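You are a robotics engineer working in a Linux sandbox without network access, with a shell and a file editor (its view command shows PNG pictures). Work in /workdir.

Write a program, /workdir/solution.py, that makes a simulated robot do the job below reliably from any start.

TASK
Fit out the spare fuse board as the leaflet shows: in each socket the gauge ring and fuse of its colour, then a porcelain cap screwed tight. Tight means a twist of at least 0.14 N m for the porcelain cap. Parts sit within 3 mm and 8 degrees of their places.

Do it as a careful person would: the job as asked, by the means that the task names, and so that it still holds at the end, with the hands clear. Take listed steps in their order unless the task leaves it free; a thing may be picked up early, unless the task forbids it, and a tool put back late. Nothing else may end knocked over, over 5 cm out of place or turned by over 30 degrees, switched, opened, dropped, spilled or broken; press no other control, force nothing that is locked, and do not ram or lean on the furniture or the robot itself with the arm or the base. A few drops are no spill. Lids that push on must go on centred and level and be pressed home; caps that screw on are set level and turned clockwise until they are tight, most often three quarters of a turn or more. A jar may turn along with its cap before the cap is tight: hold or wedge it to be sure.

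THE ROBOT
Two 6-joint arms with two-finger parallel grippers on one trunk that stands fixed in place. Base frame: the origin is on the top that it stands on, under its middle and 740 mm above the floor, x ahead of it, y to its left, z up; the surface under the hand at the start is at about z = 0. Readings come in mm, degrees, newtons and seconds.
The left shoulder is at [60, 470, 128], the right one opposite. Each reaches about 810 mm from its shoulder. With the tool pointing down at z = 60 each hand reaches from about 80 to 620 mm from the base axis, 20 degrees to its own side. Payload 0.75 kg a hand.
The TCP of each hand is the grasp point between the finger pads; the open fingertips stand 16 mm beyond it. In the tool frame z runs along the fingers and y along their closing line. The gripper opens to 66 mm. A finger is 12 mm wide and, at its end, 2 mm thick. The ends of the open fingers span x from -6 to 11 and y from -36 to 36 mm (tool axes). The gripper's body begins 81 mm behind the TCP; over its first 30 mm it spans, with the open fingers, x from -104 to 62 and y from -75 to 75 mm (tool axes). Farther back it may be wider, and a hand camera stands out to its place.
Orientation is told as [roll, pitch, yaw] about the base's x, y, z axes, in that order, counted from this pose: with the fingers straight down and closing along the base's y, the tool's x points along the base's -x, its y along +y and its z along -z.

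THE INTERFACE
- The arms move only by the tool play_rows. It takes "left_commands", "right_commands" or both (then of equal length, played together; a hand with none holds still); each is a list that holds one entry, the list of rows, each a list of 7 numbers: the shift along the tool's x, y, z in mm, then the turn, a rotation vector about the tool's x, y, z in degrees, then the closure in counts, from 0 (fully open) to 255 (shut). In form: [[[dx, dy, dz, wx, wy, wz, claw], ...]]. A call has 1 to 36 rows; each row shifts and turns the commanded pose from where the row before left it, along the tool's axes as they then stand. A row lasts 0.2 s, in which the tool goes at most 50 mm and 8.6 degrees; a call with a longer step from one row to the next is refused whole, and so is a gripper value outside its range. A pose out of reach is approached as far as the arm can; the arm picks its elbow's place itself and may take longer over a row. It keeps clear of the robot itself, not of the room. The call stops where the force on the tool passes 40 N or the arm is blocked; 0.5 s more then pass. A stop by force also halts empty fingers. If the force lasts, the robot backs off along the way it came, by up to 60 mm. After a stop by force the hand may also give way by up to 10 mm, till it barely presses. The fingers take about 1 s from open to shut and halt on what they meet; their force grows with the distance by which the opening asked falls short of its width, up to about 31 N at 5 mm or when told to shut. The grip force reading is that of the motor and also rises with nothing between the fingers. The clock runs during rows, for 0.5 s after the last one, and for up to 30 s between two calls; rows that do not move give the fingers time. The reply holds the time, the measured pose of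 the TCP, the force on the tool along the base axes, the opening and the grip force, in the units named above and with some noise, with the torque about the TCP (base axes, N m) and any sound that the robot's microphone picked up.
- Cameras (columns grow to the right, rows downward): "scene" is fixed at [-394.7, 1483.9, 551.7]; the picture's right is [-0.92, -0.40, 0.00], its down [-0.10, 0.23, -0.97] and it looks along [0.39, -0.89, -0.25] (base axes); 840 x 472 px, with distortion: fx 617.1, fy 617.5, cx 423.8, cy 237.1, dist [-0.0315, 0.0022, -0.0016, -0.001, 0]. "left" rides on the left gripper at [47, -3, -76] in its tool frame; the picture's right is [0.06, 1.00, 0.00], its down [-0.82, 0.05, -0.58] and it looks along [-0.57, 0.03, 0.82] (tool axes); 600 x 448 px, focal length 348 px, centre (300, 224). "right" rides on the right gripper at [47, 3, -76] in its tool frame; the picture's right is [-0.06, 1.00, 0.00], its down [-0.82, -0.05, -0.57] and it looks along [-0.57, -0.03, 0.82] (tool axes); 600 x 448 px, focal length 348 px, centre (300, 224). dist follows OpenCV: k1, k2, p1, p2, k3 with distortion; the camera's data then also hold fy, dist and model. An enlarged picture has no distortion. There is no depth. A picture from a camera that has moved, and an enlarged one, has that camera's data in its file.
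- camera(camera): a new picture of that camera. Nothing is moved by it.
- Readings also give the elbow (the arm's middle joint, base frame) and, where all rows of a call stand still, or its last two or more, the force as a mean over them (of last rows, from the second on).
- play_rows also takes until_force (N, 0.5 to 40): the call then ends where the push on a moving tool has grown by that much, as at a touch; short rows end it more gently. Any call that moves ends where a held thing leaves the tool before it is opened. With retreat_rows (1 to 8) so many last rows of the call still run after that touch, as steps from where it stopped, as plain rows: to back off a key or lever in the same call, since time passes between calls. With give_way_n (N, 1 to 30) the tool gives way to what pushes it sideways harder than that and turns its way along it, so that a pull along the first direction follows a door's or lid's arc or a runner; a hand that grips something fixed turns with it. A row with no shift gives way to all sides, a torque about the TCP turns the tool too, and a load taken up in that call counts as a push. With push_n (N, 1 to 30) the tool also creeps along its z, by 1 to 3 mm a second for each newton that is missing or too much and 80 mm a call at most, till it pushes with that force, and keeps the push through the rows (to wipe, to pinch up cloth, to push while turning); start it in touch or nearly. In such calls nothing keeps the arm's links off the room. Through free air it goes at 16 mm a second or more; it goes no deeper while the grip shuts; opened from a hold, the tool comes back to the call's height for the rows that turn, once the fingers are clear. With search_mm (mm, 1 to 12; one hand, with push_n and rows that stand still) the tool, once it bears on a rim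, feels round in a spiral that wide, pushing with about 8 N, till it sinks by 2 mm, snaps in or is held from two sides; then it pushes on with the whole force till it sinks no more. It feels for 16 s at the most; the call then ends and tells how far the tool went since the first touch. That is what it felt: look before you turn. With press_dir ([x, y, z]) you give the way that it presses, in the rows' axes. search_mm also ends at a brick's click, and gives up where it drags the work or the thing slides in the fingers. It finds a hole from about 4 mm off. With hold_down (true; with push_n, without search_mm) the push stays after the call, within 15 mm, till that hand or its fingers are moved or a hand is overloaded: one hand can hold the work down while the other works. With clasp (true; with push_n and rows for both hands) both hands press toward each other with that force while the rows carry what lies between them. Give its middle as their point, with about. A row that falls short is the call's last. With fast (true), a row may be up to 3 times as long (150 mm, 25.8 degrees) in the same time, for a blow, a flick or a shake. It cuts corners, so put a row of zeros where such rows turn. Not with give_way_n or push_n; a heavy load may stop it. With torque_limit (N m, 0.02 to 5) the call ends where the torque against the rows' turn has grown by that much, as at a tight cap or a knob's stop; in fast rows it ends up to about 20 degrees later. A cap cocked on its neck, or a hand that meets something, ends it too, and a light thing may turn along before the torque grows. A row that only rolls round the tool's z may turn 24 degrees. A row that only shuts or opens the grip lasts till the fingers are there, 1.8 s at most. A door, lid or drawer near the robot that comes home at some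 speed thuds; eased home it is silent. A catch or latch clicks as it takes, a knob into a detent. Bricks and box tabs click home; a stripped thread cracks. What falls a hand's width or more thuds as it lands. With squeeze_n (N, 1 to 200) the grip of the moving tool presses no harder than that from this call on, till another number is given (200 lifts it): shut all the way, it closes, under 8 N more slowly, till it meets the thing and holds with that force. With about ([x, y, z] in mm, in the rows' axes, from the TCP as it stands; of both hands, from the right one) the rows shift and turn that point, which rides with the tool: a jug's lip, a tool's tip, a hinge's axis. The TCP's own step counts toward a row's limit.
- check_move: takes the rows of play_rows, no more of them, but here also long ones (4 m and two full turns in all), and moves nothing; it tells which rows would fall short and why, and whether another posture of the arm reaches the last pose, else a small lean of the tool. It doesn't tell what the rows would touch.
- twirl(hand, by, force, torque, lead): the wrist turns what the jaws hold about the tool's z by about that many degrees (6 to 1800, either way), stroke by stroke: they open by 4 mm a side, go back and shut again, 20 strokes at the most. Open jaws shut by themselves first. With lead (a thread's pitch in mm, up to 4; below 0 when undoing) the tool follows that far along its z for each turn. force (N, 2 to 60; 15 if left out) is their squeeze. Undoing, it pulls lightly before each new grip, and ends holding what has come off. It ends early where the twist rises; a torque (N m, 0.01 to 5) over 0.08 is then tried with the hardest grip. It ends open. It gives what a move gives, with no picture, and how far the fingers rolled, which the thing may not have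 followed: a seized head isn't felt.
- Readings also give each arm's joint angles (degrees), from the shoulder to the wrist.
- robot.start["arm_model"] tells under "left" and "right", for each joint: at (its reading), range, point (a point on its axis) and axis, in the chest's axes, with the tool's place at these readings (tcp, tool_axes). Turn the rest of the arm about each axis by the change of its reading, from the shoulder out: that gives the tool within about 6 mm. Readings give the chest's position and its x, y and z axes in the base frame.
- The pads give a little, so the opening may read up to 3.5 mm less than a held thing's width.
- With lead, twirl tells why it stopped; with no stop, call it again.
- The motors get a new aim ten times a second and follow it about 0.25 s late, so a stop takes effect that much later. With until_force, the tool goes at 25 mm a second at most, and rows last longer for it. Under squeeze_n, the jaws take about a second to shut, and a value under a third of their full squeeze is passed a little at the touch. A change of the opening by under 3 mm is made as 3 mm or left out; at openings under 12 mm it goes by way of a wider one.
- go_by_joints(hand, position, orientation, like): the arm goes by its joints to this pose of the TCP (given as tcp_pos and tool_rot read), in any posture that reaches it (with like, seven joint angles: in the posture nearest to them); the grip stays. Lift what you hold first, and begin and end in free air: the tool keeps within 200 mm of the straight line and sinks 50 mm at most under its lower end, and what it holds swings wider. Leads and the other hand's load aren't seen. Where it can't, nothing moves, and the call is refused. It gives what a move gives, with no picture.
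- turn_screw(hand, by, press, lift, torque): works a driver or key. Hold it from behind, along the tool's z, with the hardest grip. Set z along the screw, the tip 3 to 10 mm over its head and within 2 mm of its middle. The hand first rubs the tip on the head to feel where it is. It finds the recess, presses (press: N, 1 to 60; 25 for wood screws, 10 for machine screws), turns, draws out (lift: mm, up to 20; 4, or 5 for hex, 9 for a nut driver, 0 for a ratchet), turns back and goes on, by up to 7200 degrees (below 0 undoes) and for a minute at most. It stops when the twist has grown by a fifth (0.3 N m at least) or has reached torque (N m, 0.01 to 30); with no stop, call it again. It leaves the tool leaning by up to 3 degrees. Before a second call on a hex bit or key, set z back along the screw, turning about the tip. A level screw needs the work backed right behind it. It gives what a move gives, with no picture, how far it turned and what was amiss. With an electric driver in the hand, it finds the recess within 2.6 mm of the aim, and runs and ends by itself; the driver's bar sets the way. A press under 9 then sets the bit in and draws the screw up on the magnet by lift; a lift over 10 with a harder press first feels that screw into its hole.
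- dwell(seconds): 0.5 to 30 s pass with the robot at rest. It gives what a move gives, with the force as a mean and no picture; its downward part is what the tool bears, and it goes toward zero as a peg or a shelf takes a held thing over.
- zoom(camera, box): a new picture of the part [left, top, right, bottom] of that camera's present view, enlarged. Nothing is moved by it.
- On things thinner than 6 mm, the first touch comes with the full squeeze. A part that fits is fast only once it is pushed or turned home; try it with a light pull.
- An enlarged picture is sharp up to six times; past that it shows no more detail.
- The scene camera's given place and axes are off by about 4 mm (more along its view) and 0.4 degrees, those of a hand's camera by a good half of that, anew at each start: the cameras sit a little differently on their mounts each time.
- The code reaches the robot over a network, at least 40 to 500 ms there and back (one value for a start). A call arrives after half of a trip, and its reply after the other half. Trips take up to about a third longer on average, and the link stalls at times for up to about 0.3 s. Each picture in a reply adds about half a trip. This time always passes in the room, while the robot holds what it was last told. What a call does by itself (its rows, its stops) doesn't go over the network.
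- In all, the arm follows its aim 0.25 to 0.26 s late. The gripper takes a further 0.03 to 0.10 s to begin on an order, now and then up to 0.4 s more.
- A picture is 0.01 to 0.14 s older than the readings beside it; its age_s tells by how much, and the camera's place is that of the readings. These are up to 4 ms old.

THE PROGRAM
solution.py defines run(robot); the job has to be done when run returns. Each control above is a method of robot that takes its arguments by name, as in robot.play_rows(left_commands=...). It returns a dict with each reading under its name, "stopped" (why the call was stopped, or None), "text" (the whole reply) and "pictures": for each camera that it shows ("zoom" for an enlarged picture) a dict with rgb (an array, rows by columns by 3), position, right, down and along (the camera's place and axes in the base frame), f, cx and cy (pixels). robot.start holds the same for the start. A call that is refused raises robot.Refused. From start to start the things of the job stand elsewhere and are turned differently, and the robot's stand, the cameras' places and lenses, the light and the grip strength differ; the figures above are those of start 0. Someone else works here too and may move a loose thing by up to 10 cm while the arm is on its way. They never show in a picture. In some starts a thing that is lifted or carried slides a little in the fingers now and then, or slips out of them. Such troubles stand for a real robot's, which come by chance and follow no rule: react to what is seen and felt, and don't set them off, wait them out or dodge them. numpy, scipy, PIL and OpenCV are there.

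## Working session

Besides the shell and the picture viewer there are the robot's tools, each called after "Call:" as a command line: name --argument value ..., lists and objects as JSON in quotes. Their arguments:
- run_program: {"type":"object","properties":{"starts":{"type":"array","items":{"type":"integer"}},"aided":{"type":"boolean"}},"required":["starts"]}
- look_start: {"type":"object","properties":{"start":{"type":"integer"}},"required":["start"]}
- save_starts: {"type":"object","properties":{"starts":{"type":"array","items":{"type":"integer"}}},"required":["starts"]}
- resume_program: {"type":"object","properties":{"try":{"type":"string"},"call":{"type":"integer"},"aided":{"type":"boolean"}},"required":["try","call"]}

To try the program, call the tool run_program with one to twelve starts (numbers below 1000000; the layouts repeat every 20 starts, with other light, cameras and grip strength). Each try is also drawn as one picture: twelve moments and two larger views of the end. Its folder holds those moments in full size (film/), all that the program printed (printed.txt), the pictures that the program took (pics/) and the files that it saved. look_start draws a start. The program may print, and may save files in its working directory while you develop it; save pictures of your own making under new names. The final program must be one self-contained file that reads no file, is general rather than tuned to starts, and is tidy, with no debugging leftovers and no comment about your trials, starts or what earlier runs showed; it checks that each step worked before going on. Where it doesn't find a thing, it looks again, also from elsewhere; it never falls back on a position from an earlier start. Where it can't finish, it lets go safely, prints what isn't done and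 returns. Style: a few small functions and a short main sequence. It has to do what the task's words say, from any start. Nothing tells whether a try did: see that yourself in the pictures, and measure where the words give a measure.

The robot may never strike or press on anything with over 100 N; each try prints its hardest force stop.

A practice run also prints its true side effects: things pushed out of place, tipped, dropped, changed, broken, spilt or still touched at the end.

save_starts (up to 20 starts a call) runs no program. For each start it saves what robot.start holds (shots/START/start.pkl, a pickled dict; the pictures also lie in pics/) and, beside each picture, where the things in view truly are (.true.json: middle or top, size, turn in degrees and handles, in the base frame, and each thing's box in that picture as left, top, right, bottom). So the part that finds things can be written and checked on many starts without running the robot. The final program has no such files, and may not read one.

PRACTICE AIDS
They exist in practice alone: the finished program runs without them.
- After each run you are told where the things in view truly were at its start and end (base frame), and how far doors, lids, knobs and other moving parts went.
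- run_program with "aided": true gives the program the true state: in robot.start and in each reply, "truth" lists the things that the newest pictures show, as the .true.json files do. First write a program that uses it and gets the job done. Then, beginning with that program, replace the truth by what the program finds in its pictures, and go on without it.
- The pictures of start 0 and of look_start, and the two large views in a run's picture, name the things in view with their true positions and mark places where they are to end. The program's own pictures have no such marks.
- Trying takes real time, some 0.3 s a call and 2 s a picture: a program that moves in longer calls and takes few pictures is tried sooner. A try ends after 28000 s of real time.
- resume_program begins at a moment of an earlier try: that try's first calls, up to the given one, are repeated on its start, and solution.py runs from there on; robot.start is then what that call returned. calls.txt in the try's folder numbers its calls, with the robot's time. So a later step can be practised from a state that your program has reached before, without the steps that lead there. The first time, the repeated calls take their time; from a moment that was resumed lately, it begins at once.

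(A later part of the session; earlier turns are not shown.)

Call:
run_program --starts '[11450,12491,13532,14573,15614,16655,17696,18737,19778,20819]'

```text
start 11450: the program ran to its end; ended at 616 s after 354 calls; force stops 0; side effects: none; picture: runs/025_start11450/film.png
truly, at the start (base frame, mm): spare fuse board middle [389.0, 45.0, 27.0], turned -94.0 degrees; gauge ring middle [285.0, 298.0, 12.0], turned -90.0 degrees; fuse cartridge middle [440.0, 358.0, 32.0], turned -90.0 degrees; gauge ring middle [355.0, 423.0, 12.0], turned -90.0 degrees; fuse cartridge middle [440.0, 270.0, 32.0], turned -90.0 degrees; gauge ring middle [320.0, 358.0, 12.0], turned -90.0 degrees; fuse cartridge middle [440.0, 446.0, 32.0], turned -90.0 degrees; gauge ring middle [285.0, 418.0, 12.0], turned -90.0 degrees; fuse cartridge middle [440.0, 314.0, 32.0], turned -90.0 degrees; gauge ring middle [355.0, 293.0, 12.0], turned -90.0 degrees; fuse cartridge middle [440.0, 402.0, 32.0], turned -90.0 degrees; porcelain cap middle [143.0, -297.0, 19.0], turned -102.0 degrees; porcelain cap middle [360.0, -282.0, 24.0], turned -90.0 degrees; porcelain cap middle [425.0, -222.0, 24.0], turned -90.0 degrees; porcelain cap middle [425.0, -342.0, 24.0], turned -90.0 degrees; fuse tray middle [385.0, 358.0, 11.0], turned -90.0 degrees
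truly, at the end (base frame, mm): spare fuse board middle [389.0, 45.0, 27.0], turned -94.0 degrees; gauge ring middle [285.0, 298.0, 12.0], turned -90.0 degrees; fuse cartridge middle [440.0, 358.0, 32.0], turned -90.0 degrees; gauge ring middle [355.0, 423.0, 12.0], turned -90.0 degrees; fuse cartridge middle [440.0, 270.0, 32.0], turned -90.0 degrees; gauge ring middle [320.0, 358.0, 12.0], turned -90.0 degrees; fuse cartridge middle [440.0, 446.0, 32.0], turned -90.0 degrees; gauge ring middle [289.0, 420.0, 12.0], turned -87.0 degrees; fuse cartridge middle [440.0, 314.0, 32.0], turned -90.0 degrees; gauge ring middle [355.0, 293.0, 12.0], turned -90.0 degrees; fuse cartridge middle [440.0, 402.0, 32.0], turned -90.0 degrees; porcelain cap middle [307.0, -342.0, 24.0], turned -171.0 degrees; porcelain cap middle [360.0, -282.0, 24.0], turned -90.0 degrees; porcelain cap middle [425.0, -222.0, 24.0], turned -90.0 degrees; porcelain cap middle [425.0, -342.0, 24.0], turned -90.0 degrees; porcelain cap tray middle [385.0, -282.0, 7.0], turned -90.0 degrees
board: the views of it disagree
ring for the green socket: it is not in the grip
ring for the green socket: it is not in the grip
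ring for the green socket: it is not in the grip
ring for the green socket: it is not in the grip
ring for the red socket: it is not in the grip
ring for the red socket: it is not in the grip
ring for the red socket: it is not in the grip
ring for the red socket: it is not in the grip
ring for the yellow socket: it is not in the grip
ring for the yellow socket: it is not in the grip
ring for the yellow socket: it is not in the grip
ring for the yellow socket: it is not in the grip
ring for the blue socket: it is not in the grip
ring for the blue socket: it is not in the grip
ring for the blue socket: it is not in the grip
ring for the blue socket: it is not in the grip
ring for the grey socket: it is not in the grip
ring for the grey socket: it is not in the grip
ring for the grey socket: it is not in the grip
ring for the grey socket: it is not in the grip
Not done: ring for the green socket, ring for the red socket, ring for the yellow socket, ring for the blue socket, ring for the grey socket, fuse for the green socket, fuse for the red socket, fuse for the yellow socket, fuse for the blue socket, fuse for the grey socket, cap for the green socket, cap for the red socket, cap for the yellow socket, cap for the blue socket, cap for the grey socket

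start 12491: the program ran to its end; ended at 1394 s after 863 calls; force stops 0; side effects: none; picture: runs/025_start12491/film.png
truly, at the start (base frame, mm): spare fuse board middle [380.0, -62.0, 27.0], turned -90.0 degrees; gauge ring middle [311.0, 236.0, 12.0], turned -89.0 degrees; fuse cartridge middle [465.0, 297.0, 32.0], turned -89.0 degrees; gauge ring middle [380.0, 361.0, 12.0], turned -89.0 degrees; fuse cartridge middle [466.0, 209.0, 32.0], turned -89.0 degrees; gauge ring middle [345.0, 296.0, 12.0], turned -89.0 degrees; fuse cartridge middle [465.0, 385.0, 32.0], turned -89.0 degrees; gauge ring middle [310.0, 356.0, 12.0], turned -89.0 degrees; fuse cartridge middle [466.0, 253.0, 32.0], turned -89.0 degrees; gauge ring middle [381.0, 231.0, 12.0], turned -89.0 degrees; fuse cartridge middle [465.0, 341.0, 32.0], turned -89.0 degrees; porcelain cap middle [113.0, -284.0, 19.0], turned 35.0 degrees; porcelain cap middle [286.0, -415.0, 24.0], turned 38.0 degrees; porcelain cap middle [360.0, -382.0, 24.0], turned -90.0 degrees; porcelain cap middle [425.0, -322.0, 24.0], turned -90.0 degrees; porcelain cap middle [425.0, -442.0, 24.0], turned -90.0 degrees
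truly, at the end (base frame, mm): spare fuse board middle [378.0, -61.0, 27.0], turned -89.0 degrees; fuse cartridge middle [390.0, 65.0, 53.0], turned -89.0 degrees; fuse cartridge middle [391.0, 3.0, 53.0], turned -152.0 degrees; gauge ring middle [392.0, -61.0, 35.0], turned 119.0 degrees; fuse cartridge middle [391.0, -61.0, 53.0], turned -149.0 degrees; gauge ring middle [393.0, -124.0, 35.0], turned 107.0 degrees; fuse cartridge middle [393.0, -124.0, 53.0], turned 89.0 degrees; porcelain cap middle [392.0, -61.0, 63.0], turned -128.0 degrees; porcelain cap middle [391.0, 2.0, 63.0], turned 40.0 degrees; porcelain cap middle [390.0, 65.0, 63.0], turned -14.0 degrees; porcelain cap middle [393.0, -187.0, 63.0], turned 179.0 degrees; porcelain cap middle [393.0, -124.0, 63.0], turned 180.0 degrees; porcelain cap tray middle [385.0, -382.0, 7.0], turned -90.0 degrees; fuse tray middle [402.0, 300.0, 11.0], turned -89.0 degrees; yellow t-shirt middle [442.0, 549.0, 32.0], its own corners (two of the hem, then the upper outer ends) [[521.0, 553.0, 1.0], [449.0, 545.0, 1.0], [393.0, 647.0, 1.0], [496.0, 472.0, 1.0]], the middle of its top edge [358.0, 571.0, 5.0], 20% lying open
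cap for the green socket: tight at 0.40 N m
cap for the red socket: tight at 0.45 N m
cap for the yellow socket: tight at 0.50 N m
cap for the blue socket: tight at 0.46 N m
cap for the grey socket: tight at 0.38 N m
All rings, fuses and caps are fitted.

start 13532: the program ran to its end; ended at 1453 s after 814 calls; force stops 0; side effects: none; picture: runs/025_start13532/film.png
truly, at the start (base frame, mm): spare fuse board middle [339.0, -9.0, 27.0], turned -88.0 degrees; gauge ring middle [235.0, 248.0, 12.0], turned -90.0 degrees; fuse cartridge middle [390.0, 308.0, 32.0], turned -90.0 degrees; gauge ring middle [305.0, 373.0, 12.0], turned -90.0 degrees; fuse cartridge middle [390.0, 220.0, 32.0], turned -90.0 degrees; gauge ring middle [270.0, 308.0, 12.0], turned -90.0 degrees; fuse cartridge middle [390.0, 396.0, 32.0], turned -90.0 degrees; gauge ring middle [235.0, 368.0, 12.0], turned -90.0 degrees; fuse cartridge middle [390.0, 264.0, 32.0], turned -90.0 degrees; gauge ring middle [305.0, 243.0, 12.0], turned -90.0 degrees; fuse cartridge middle [390.0, 352.0, 32.0], turned -90.0 degrees; porcelain cap middle [235.0, -336.0, 24.0], turned -83.0 degrees; porcelain cap middle [194.0, -424.0, 24.0], turned 23.0 degrees; porcelain cap middle [293.0, -358.0, 24.0], turned -93.0 degrees; porcelain cap middle [360.0, -301.0, 24.0], turned -93.0 degrees; porcelain cap middle [355.0, -421.0, 24.0], turned -93.0 degrees
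truly, at the end (base frame, mm): spare fuse board middle [339.0, -10.0, 27.0], turned -88.0 degrees; fuse cartridge middle [348.0, 117.0, 53.0], turned -56.0 degrees; fuse cartridge middle [350.0, 54.0, 53.0], turned -89.0 degrees; gauge ring middle [353.0, -10.0, 35.0], turned -107.0 degrees; fuse cartridge middle [353.0, -10.0, 53.0], turned -151.0 degrees; gauge ring middle [355.0, -73.0, 35.0], turned 114.0 degrees; fuse cartridge middle [355.0, -72.0, 53.0], turned -151.0 degrees; porcelain cap middle [356.0, -72.0, 63.0], turned 149.0 degrees; porcelain cap middle [353.0, -9.0, 63.0], turned -65.0 degrees; porcelain cap middle [347.0, 117.0, 63.0], turned -12.0 degrees; porcelain cap middle [350.0, 54.0, 63.0], turned 4.0 degrees; porcelain cap middle [358.0, -135.0, 63.0], turned 168.0 degrees; porcelain cap tray middle [318.0, -359.0, 7.0], turned -93.0 degrees; fuse tray middle [330.0, 310.0, 11.0], turned -90.0 degrees; yellow t-shirt middle [392.0, 599.0, 32.0], its own corners (two of the hem, then the upper outer ends) [[471.0, 603.0, 1.0], [399.0, 595.0, 1.0], [343.0, 697.0, 1.0], [446.0, 522.0, 1.0]], the middle of its top edge [308.0, 621.0, 5.0], 20% lying open
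cap for the green socket: tight at 0.37 N m
cap for the red socket: tight at 0.47 N m
cap for the yellow socket: tight at 0.45 N m
cap for the blue socket: tight at 0.43 N m
cap for the grey socket: tight at 0.61 N m
All rings, fuses and caps are fitted.

start 14573: the program ran to its end; ended at 1486 s after 802 calls; force stops 0; side effects: none; picture: runs/025_start14573/film.png
truly, at the start (base frame, mm): spare fuse board middle [325.0, -12.0, 27.0], turned -90.0 degrees; gauge ring middle [263.0, 267.0, 12.0], turned -87.0 degrees; fuse cartridge middle [414.0, 335.0, 32.0], turned -87.0 degrees; gauge ring middle [326.0, 395.0, 12.0], turned -87.0 degrees; fuse cartridge middle [419.0, 247.0, 32.0], turned -87.0 degrees; gauge ring middle [294.0, 328.0, 12.0], turned -87.0 degrees; fuse cartridge middle [410.0, 423.0, 32.0], turned -87.0 degrees; gauge ring middle [256.0, 387.0, 12.0], turned -87.0 degrees; fuse cartridge middle [417.0, 291.0, 32.0], turned -87.0 degrees; gauge ring middle [333.0, 265.0, 12.0], turned -87.0 degrees; fuse cartridge middle [412.0, 379.0, 32.0], turned -87.0 degrees; porcelain cap middle [210.0, -374.0, 24.0], turned 173.0 degrees; porcelain cap middle [70.0, -242.0, 19.0], turned -158.0 degrees; porcelain cap middle [310.0, -332.0, 24.0], turned -90.0 degrees; porcelain cap middle [375.0, -272.0, 24.0], turned -90.0 degrees; porcelain cap middle [375.0, -392.0, 24.0], turned -90.0 degrees
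truly, at the end (base frame, mm): spare fuse board middle [325.0, -11.0, 27.0], turned -90.0 degrees; fuse cartridge middle [339.0, 114.0, 53.0], turned -86.0 degrees; fuse cartridge middle [339.0, 52.0, 53.0], turned -86.0 degrees; gauge ring middle [339.0, -11.0, 35.0], turned -113.0 degrees; fuse cartridge middle [340.0, -11.0, 53.0], turned -148.0 degrees; gauge ring middle [340.0, -73.0, 35.0], turned 105.0 degrees; fuse cartridge middle [340.0, -74.0, 53.0], turned -155.0 degrees; porcelain cap middle [339.0, -74.0, 63.0], turned 40.0 degrees; porcelain cap middle [339.0, -11.0, 63.0], turned 22.0 degrees; porcelain cap middle [339.0, 115.0, 63.0], turned -18.0 degrees; porcelain cap middle [340.0, -137.0, 63.0], turned -179.0 degrees; porcelain cap middle [339.0, 52.0, 63.0], turned 72.0 degrees; porcelain cap tray middle [335.0, -332.0, 7.0], turned -90.0 degrees; fuse tray middle [352.0, 335.0, 11.0], turned -87.0 degrees; yellow t-shirt middle [392.0, 599.0, 32.0], its own corners (two of the hem, then the upper outer ends) [[471.0, 603.0, 1.0], [399.0, 595.0, 1.0], [343.0, 697.0, 1.0], [446.0, 522.0, 1.0]], the middle of its top edge [308.0, 621.0, 5.0], 20% lying open
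cap for the green socket: tight at 0.47 N m
cap for the red socket: it is not where it was
cap for the red socket: tight at 0.38 N m
cap for the yellow socket: tight at 0.36 N m
cap for the blue socket: tight at 0.40 N m
cap for the grey socket: tight at 0.38 N m
All rings, fuses and caps are fitted.

start 15614: the program ran to its end; ended at 1473 s after 834 calls; force stops 1, the hardest at 40 N; side effects: none; picture: runs/025_start15614/film.png
truly, at the start (base frame, mm): spare fuse board middle [325.0, 38.0, 27.0], turned -90.0 degrees; gauge ring middle [232.0, 319.0, 12.0], turned -90.0 degrees; fuse cartridge middle [387.0, 379.0, 32.0], turned -90.0 degrees; gauge ring middle [303.0, 444.0, 12.0], turned -90.0 degrees; fuse cartridge middle [387.0, 291.0, 32.0], turned -90.0 degrees; gauge ring middle [267.0, 379.0, 12.0], turned -90.0 degrees; fuse cartridge middle [388.0, 467.0, 32.0], turned -90.0 degrees; gauge ring middle [233.0, 439.0, 12.0], turned -90.0 degrees; fuse cartridge middle [387.0, 335.0, 32.0], turned -90.0 degrees; gauge ring middle [302.0, 314.0, 12.0], turned -90.0 degrees; fuse cartridge middle [387.0, 423.0, 32.0], turned -90.0 degrees; porcelain cap middle [211.0, -346.0, 24.0], turned 142.0 degrees; porcelain cap middle [120.0, -225.0, 19.0], turned 63.0 degrees; porcelain cap middle [375.0, -222.0, 24.0], turned -90.0 degrees; fuse tray middle [332.0, 379.0, 11.0], turned -90.0 degrees; fuse board leaflet middle [595.0, 45.0, 133.0], turned -89.0 degrees
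truly, at the end (base frame, mm): spare fuse board middle [325.0, 39.0, 27.0], turned -90.0 degrees; fuse cartridge middle [339.0, 102.0, 53.0], turned -90.0 degrees; fuse cartridge middle [339.0, 39.0, 53.0], turned -98.0 degrees; fuse cartridge middle [340.0, -24.0, 53.0], turned -154.0 degrees; porcelain cap middle [340.0, -24.0, 63.0], turned 59.0 degrees; porcelain cap middle [339.0, 39.0, 63.0], turned 81.0 degrees; porcelain cap middle [339.0, 102.0, 63.0], turned -29.0 degrees; porcelain cap middle [340.0, -87.0, 63.0], turned 180.0 degrees; porcelain cap middle [339.0, 165.0, 63.0], turned 11.0 degrees; fuse tray middle [327.0, 381.0, 11.0], turned -90.0 degrees; porcelain cap tray middle [335.0, -282.0, 7.0], turned -90.0 degrees; yellow t-shirt middle [392.0, 649.0, 32.0], its own corners (two of the hem, then the upper outer ends) [[471.0, 653.0, 1.0], [399.0, 645.0, 1.0], [343.0, 747.0, 1.0], [447.0, 572.0, 1.0]], the middle of its top edge [308.0, 671.0, 5.0], 20% lying open
cap for the green socket: tight at 0.60 N m
cap for the red socket: tight at 0.46 N m
cap for the yellow socket: tight at 0.39 N m
cap for the blue socket: the arm stopped short
cap for the blue socket: tight at 0.39 N m
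cap for the grey socket: tight at 0.51 N m
All rings, fuses and caps are fitted.

start 16655: the program ran to its end; ended at 1663 s after 851 calls; force stops 0; side effects: none; picture: runs/025_start16655/film.png
truly, at the start (base frame, mm): spare fuse board middle [347.0, 1.0, 27.0], turned -88.0 degrees; gauge ring middle [235.0, 248.0, 12.0], turned -90.0 degrees; fuse cartridge middle [390.0, 308.0, 32.0], turned -90.0 degrees; gauge ring middle [305.0, 373.0, 12.0], turned -90.0 degrees; fuse cartridge middle [390.0, 220.0, 32.0], turned -90.0 degrees; gauge ring middle [270.0, 308.0, 12.0], turned -90.0 degrees; fuse cartridge middle [390.0, 396.0, 32.0], turned -90.0 degrees; gauge ring middle [235.0, 368.0, 12.0], turned -90.0 degrees; fuse cartridge middle [390.0, 264.0, 32.0], turned -90.0 degrees; gauge ring middle [305.0, 243.0, 12.0], turned -90.0 degrees; fuse cartridge middle [390.0, 352.0, 32.0], turned -90.0 degrees; porcelain cap middle [75.0, -303.0, 19.0], turned 148.0 degrees; porcelain cap middle [233.0, -343.0, 24.0], turned -179.0 degrees; porcelain cap middle [310.0, -332.0, 24.0], turned -90.0 degrees; porcelain cap middle [375.0, -272.0, 24.0], turned -90.0 degrees; porcelain cap middle [375.0, -392.0, 24.0], turned -90.0 degrees
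truly, at the end (base frame, mm): spare fuse board middle [346.0, 2.0, 27.0], turned -87.0 degrees; fuse cartridge middle [357.0, 66.0, 53.0], turned -89.0 degrees; fuse cartridge middle [360.0, 2.0, 53.0], turned -135.0 degrees; fuse cartridge middle [364.0, -60.0, 53.0], turned -151.0 degrees; porcelain cap middle [360.0, 3.0, 63.0], turned 87.0 degrees; porcelain cap middle [363.0, -60.0, 63.0], turned 55.0 degrees; porcelain cap middle [355.0, 128.0, 63.0], turned -25.0 degrees; porcelain cap middle [366.0, -123.0, 63.0], turned 179.0 degrees; porcelain cap middle [358.0, 66.0, 63.0], turned 3.0 degrees; porcelain cap tray middle [335.0, -332.0, 7.0], turned -90.0 degrees; fuse tray middle [328.0, 312.0, 11.0], turned -90.0 degrees; yellow t-shirt middle [392.0, 599.0, 32.0], its own corners (two of the hem, then the upper outer ends) [[471.0, 603.0, 1.0], [399.0, 595.0, 1.0], [343.0, 697.0, 1.0], [446.0, 522.0, 1.0]], the middle of its top edge [308.0, 621.0, 5.0], 20% lying open
cap for the green socket: tight at 0.38 N m
cap for the red socket: tight at 0.41 N m
cap for the yellow socket: tight at 0.41 N m
cap for the blue socket: tight at 0.41 N m
cap for the grey socket: tight at 0.58 N m
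All rings, fuses and caps are fitted.

start 17696: the program ran to its end; ended at 2259 s after 1484 calls; force stops 0; side effects: none; picture: runs/025_start17696/film.png
truly, at the start (base frame, mm): spare fuse board middle [353.0, 57.0, 27.0], turned -90.0 degrees; gauge ring middle [258.0, 340.0, 12.0], turned -93.0 degrees; fuse cartridge middle [416.0, 393.0, 32.0], turned -93.0 degrees; gauge ring middle [334.0, 462.0, 12.0], turned -93.0 degrees; fuse cartridge middle [412.0, 305.0, 32.0], turned -93.0 degrees; gauge ring middle [296.0, 398.0, 12.0], turned -93.0 degrees; fuse cartridge middle [420.0, 481.0, 32.0], turned -93.0 degrees; gauge ring middle [264.0, 460.0, 12.0], turned -93.0 degrees; fuse cartridge middle [414.0, 349.0, 32.0], turned -93.0 degrees; gauge ring middle [328.0, 332.0, 12.0], turned -93.0 degrees; fuse cartridge middle [418.0, 437.0, 32.0], turned -93.0 degrees; porcelain cap middle [240.0, -378.0, 24.0], turned -68.0 degrees; porcelain cap middle [87.0, -296.0, 19.0], turned 159.0 degrees; porcelain cap middle [310.0, -282.0, 24.0], turned -90.0 degrees; porcelain cap middle [375.0, -222.0, 24.0], turned -90.0 degrees; porcelain cap middle [375.0, -342.0, 24.0], turned -90.0 degrees
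truly, at the end (base frame, mm): 
ring for the yellow socket: it is not in the grip
ring for the yellow socket: it is not in the grip
ring for the yellow socket: it is not in the grip
ring for the yellow socket: it is not in the grip
cap for the green socket: it did not stay as it was put
cap for the green socket: it did not stay as it was put
cap for the green socket: it is not where it was
cap for the green socket: tight at 0.35 N m
cap for the red socket: it did not stay as it was put
cap for the red socket: it did not stay as it was put
cap for the red socket: it did not stay as it was put
cap for the red socket: it did not stay as it was put
cap for the blue socket: it lies badly in the fingers
cap for the blue socket: it lies badly in the fingers
cap for the blue socket: it lies badly in the fingers
cap for the blue socket: it lies badly in the fingers
cap for the grey socket: it did not stay as it was put
cap for the grey socket: it did not stay as it was put
cap for the grey socket: it did not stay as it was put
cap for the grey socket: it did not stay as it was put
Not done: ring for the yellow socket, fuse for the yellow socket, cap for the red socket, cap for the yellow socket, cap for the blue socket, cap for the grey socket

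start 18737: the program ran to its end; ended at 1418 s after 853 calls; force stops 0; side effects: none; picture: runs/025_start18737/film.png
truly, at the start (base frame, mm): spare fuse board middle [408.0, -45.0, 27.0], turned -87.0 degrees; gauge ring middle [285.0, 198.0, 12.0], turned -90.0 degrees; fuse cartridge middle [440.0, 258.0, 32.0], turned -90.0 degrees; gauge ring middle [355.0, 323.0, 12.0], turned -90.0 degrees; fuse cartridge middle [440.0, 170.0, 32.0], turned -90.0 degrees; gauge ring middle [320.0, 258.0, 12.0], turned -90.0 degrees; fuse cartridge middle [440.0, 346.0, 32.0], turned -90.0 degrees; gauge ring middle [285.0, 318.0, 12.0], turned -90.0 degrees; fuse cartridge middle [440.0, 214.0, 32.0], turned -90.0 degrees; gauge ring middle [355.0, 193.0, 12.0], turned -90.0 degrees; fuse cartridge middle [440.0, 302.0, 32.0], turned -90.0 degrees; porcelain cap middle [304.0, -433.0, 24.0], turned 86.0 degrees; porcelain cap middle [111.0, -260.0, 19.0], turned 27.0 degrees; porcelain cap middle [360.0, -382.0, 24.0], turned -90.0 degrees; porcelain cap middle [425.0, -322.0, 24.0], turned -90.0 degrees; porcelain cap middle [425.0, -442.0, 24.0], turned -90.0 degrees
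truly, at the end (base frame, mm): spare fuse board middle [405.0, -43.0, 27.0], turned -86.0 degrees; fuse cartridge middle [409.0, 84.0, 53.0], turned -93.0 degrees; fuse cartridge middle [414.0, 22.0, 53.0], turned -172.0 degrees; gauge ring middle [419.0, -41.0, 35.0], turned -175.0 degrees; fuse cartridge middle [418.0, -41.0, 53.0], turned -155.0 degrees; gauge ring middle [424.0, -105.0, 35.0], turned 124.0 degrees; fuse cartridge middle [424.0, -104.0, 53.0], turned 89.0 degrees; porcelain cap middle [414.0, 21.0, 63.0], turned 93.0 degrees; porcelain cap middle [419.0, -42.0, 63.0], turned -103.0 degrees; porcelain cap middle [409.0, 84.0, 63.0], turned -14.0 degrees; porcelain cap middle [424.0, -104.0, 63.0], turned 180.0 degrees; porcelain cap tray middle [385.0, -382.0, 7.0], turned -90.0 degrees; fuse tray middle [379.0, 260.0, 11.0], turned -90.0 degrees; yellow t-shirt middle [442.0, 549.0, 32.0], its own corners (two of the hem, then the upper outer ends) [[521.0, 553.0, 1.0], [449.0, 545.0, 1.0], [393.0, 647.0, 1.0], [496.0, 472.0, 1.0]], the middle of its top edge [358.0, 571.0, 5.0], 20% lying open
cap for the green socket: tight at 0.63 N m
cap for the red socket: tight at 0.52 N m
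cap for the yellow socket: tight at 0.39 N m
cap for the blue socket: tight at 0.42 N m
cap for the grey socket: tight at 0.37 N m
All rings, fuses and caps are fitted.

start 19778: the program ran to its end; ended at 1604 s after 860 calls; force stops 0; side effects: none; picture: runs/025_start19778/film.png
truly, at the start (base frame, mm): spare fuse board middle [411.0, 45.0, 27.0], turned -92.0 degrees; gauge ring middle [278.0, 349.0, 12.0], turned -95.0 degrees; fuse cartridge middle [438.0, 396.0, 32.0], turned -95.0 degrees; gauge ring middle [358.0, 468.0, 12.0], turned -95.0 degrees; fuse cartridge middle [430.0, 308.0, 32.0], turned -95.0 degrees; gauge ring middle [318.0, 406.0, 12.0], turned -95.0 degrees; fuse cartridge middle [445.0, 484.0, 32.0], turned -95.0 degrees; gauge ring middle [288.0, 468.0, 12.0], turned -95.0 degrees; fuse cartridge middle [434.0, 352.0, 32.0], turned -95.0 degrees; gauge ring middle [348.0, 338.0, 12.0], turned -95.0 degrees; fuse cartridge middle [441.0, 440.0, 32.0], turned -95.0 degrees; porcelain cap middle [266.0, -266.0, 24.0], turned 105.0 degrees; porcelain cap middle [175.0, -400.0, 19.0], turned 75.0 degrees; porcelain cap middle [360.0, -282.0, 24.0], turned -90.0 degrees; porcelain cap middle [425.0, -222.0, 24.0], turned -90.0 degrees; porcelain cap middle [425.0, -342.0, 24.0], turned -90.0 degrees
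truly, at the end (base frame, mm): spare fuse board middle [408.0, 45.0, 27.0], turned -93.0 degrees; fuse cartridge middle [428.0, 170.0, 53.0], turned -96.0 degrees; fuse cartridge middle [422.0, 44.0, 53.0], turned -146.0 degrees; fuse cartridge middle [419.0, -19.0, 53.0], turned -159.0 degrees; porcelain cap middle [416.0, -82.0, 63.0], turned -29.0 degrees; porcelain cap middle [422.0, 44.0, 63.0], turned 72.0 degrees; porcelain cap middle [429.0, 170.0, 63.0], turned -30.0 degrees; porcelain cap middle [419.0, -19.0, 63.0], turned -145.0 degrees; porcelain cap middle [426.0, 107.0, 63.0], turned 3.0 degrees; fuse tray middle [379.0, 401.0, 11.0], turned -95.0 degrees; porcelain cap tray middle [385.0, -282.0, 7.0], turned -90.0 degrees; yellow t-shirt middle [442.0, 649.0, 32.0], its own corners (two of the hem, then the upper outer ends) [[521.0, 653.0, 1.0], [449.0, 645.0, 1.0], [393.0, 747.0, 1.0], [497.0, 572.0, 1.0]], the middle of its top edge [358.0, 671.0, 5.0], 20% lying open
cap for the green socket: tight at 0.43 N m
cap for the red socket: tight at 0.47 N m
cap for the yellow socket: tight at 0.49 N m
cap for the blue socket: tight at 0.59 N m
cap for the grey socket: tight at 0.52 N m
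All rings, fuses and caps are fitted.

start 20819: the program ran to its end; ended at 1435 s after 798 calls; force stops 0; side effects: none; picture: runs/025_start20819/film.png
truly, at the start (base frame, mm): spare fuse board middle [402.0, 57.0, 27.0], turned -90.0 degrees; gauge ring middle [285.0, 298.0, 12.0], turned -90.0 degrees; fuse cartridge middle [440.0, 358.0, 32.0], turned -90.0 degrees; gauge ring middle [355.0, 423.0, 12.0], turned -90.0 degrees; fuse cartridge middle [440.0, 270.0, 32.0], turned -90.0 degrees; gauge ring middle [320.0, 358.0, 12.0], turned -90.0 degrees; fuse cartridge middle [440.0, 446.0, 32.0], turned -90.0 degrees; gauge ring middle [285.0, 418.0, 12.0], turned -90.0 degrees; fuse cartridge middle [440.0, 314.0, 32.0], turned -90.0 degrees; gauge ring middle [355.0, 293.0, 12.0], turned -90.0 degrees; fuse cartridge middle [440.0, 402.0, 32.0], turned -90.0 degrees; porcelain cap middle [274.0, -357.0, 24.0], turned -97.0 degrees; porcelain cap middle [118.0, -316.0, 19.0], turned 81.0 degrees; porcelain cap middle [360.0, -282.0, 24.0], turned -90.0 degrees; porcelain cap middle [425.0, -222.0, 24.0], turned -90.0 degrees; porcelain cap middle [425.0, -342.0, 24.0], turned -90.0 degrees
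truly, at the end (base frame, mm): spare fuse board middle [402.0, 57.0, 27.0], turned -91.0 degrees; fuse cartridge middle [416.0, 120.0, 53.0], turned -89.0 degrees; fuse cartridge middle [416.0, 57.0, 53.0], turned -90.0 degrees; fuse cartridge middle [415.0, -6.0, 53.0], turned -144.0 degrees; porcelain cap middle [417.0, 183.0, 63.0], turned -35.0 degrees; porcelain cap middle [416.0, 57.0, 63.0], turned 90.0 degrees; porcelain cap middle [417.0, 120.0, 63.0], turned -29.0 degrees; porcelain cap middle [415.0, -6.0, 63.0], turned -142.0 degrees; porcelain cap middle [414.0, -69.0, 63.0], turned -179.0 degrees; fuse tray middle [381.0, 359.0, 11.0], turned -90.0 degrees; porcelain cap tray middle [385.0, -282.0, 7.0], turned -90.0 degrees; yellow t-shirt middle [442.0, 649.0, 32.0], its own corners (two of the hem, then the upper outer ends) [[521.0, 653.0, 1.0], [449.0, 645.0, 1.0], [393.0, 747.0, 1.0], [497.0, 572.0, 1.0]], the middle of its top edge [358.0, 671.0, 5.0], 20% lying open
cap for the green socket: tight at 0.40 N m
cap for the red socket: tight at 0.37 N m
cap for the yellow socket: tight at 0.40 N m
cap for the blue socket: tight at 0.45 N m
cap for the grey socket: tight at 0.54 N m
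All rings, fuses and caps are fitted.
```

```bash
cd /workdir; ls; ls dev; cat dev/final.sh dev/build.sh 2>/dev/null || cat final.sh build.sh
```

```text
dev
pics
runs
shots
solution.py
start0
a1.py
a10.py
a11.py
a12.py
a13.py
a14.py
a15.py
a16.py
a17.py
a18.py
a19.py
a2.py
a3.py
a4.py
a5.py
a6.py
a7.py
a8.py
a9.py
b1.py
b10.py
b11.py
b12.py
b13.py
b14.py
b1_0.pkl
b1_1.pkl
b2.py
b3.py
b4.pkl
b4.py
b5.py
b6.py
b7.py
b8.py
b9.py
build.sh
core.py
cp.py
data.py
ed.py
fake.py
final.sh
final_023.py
lay.py
lib0.py
m.png
m1.png
m_left0.png
m_left1.png
m_right0.png
m_right1.png
m_scene0.png
m_scene1.png
mont.py
old
ov.py
plot.py
said.py
show.py
spy.py
sumy.py
t1.py
t10.py
t2.py
t3.py
t4.py
t5.py
t6.py
t7.py
t8.py
t9.py
tq.py
tq2.py
tq3.py
tr.py
v1.py
v2.py
v3.py
v4.py
cd /workdir/dev; cat v1.py v2.py v3.py v4.py > core.py; grep -v '#D$' core.py > ../solution.py; python3 -c "import ast;ast.parse(open('../solution.py').read())"; grep -nE "say\(|keep\(|trace\(|F\(|dbg|\.su\b" ../solution.py; wc -l ../solution.py; awk 'length>140' ../solution.py | wc -l
cd /workdir/dev; cat v1.py v2.py v3.py v4.py > core.py; cat core.py $1 spy.py > ../solution.py; python3 -c "import ast;ast.parse(open('../solution.py').read())"
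```

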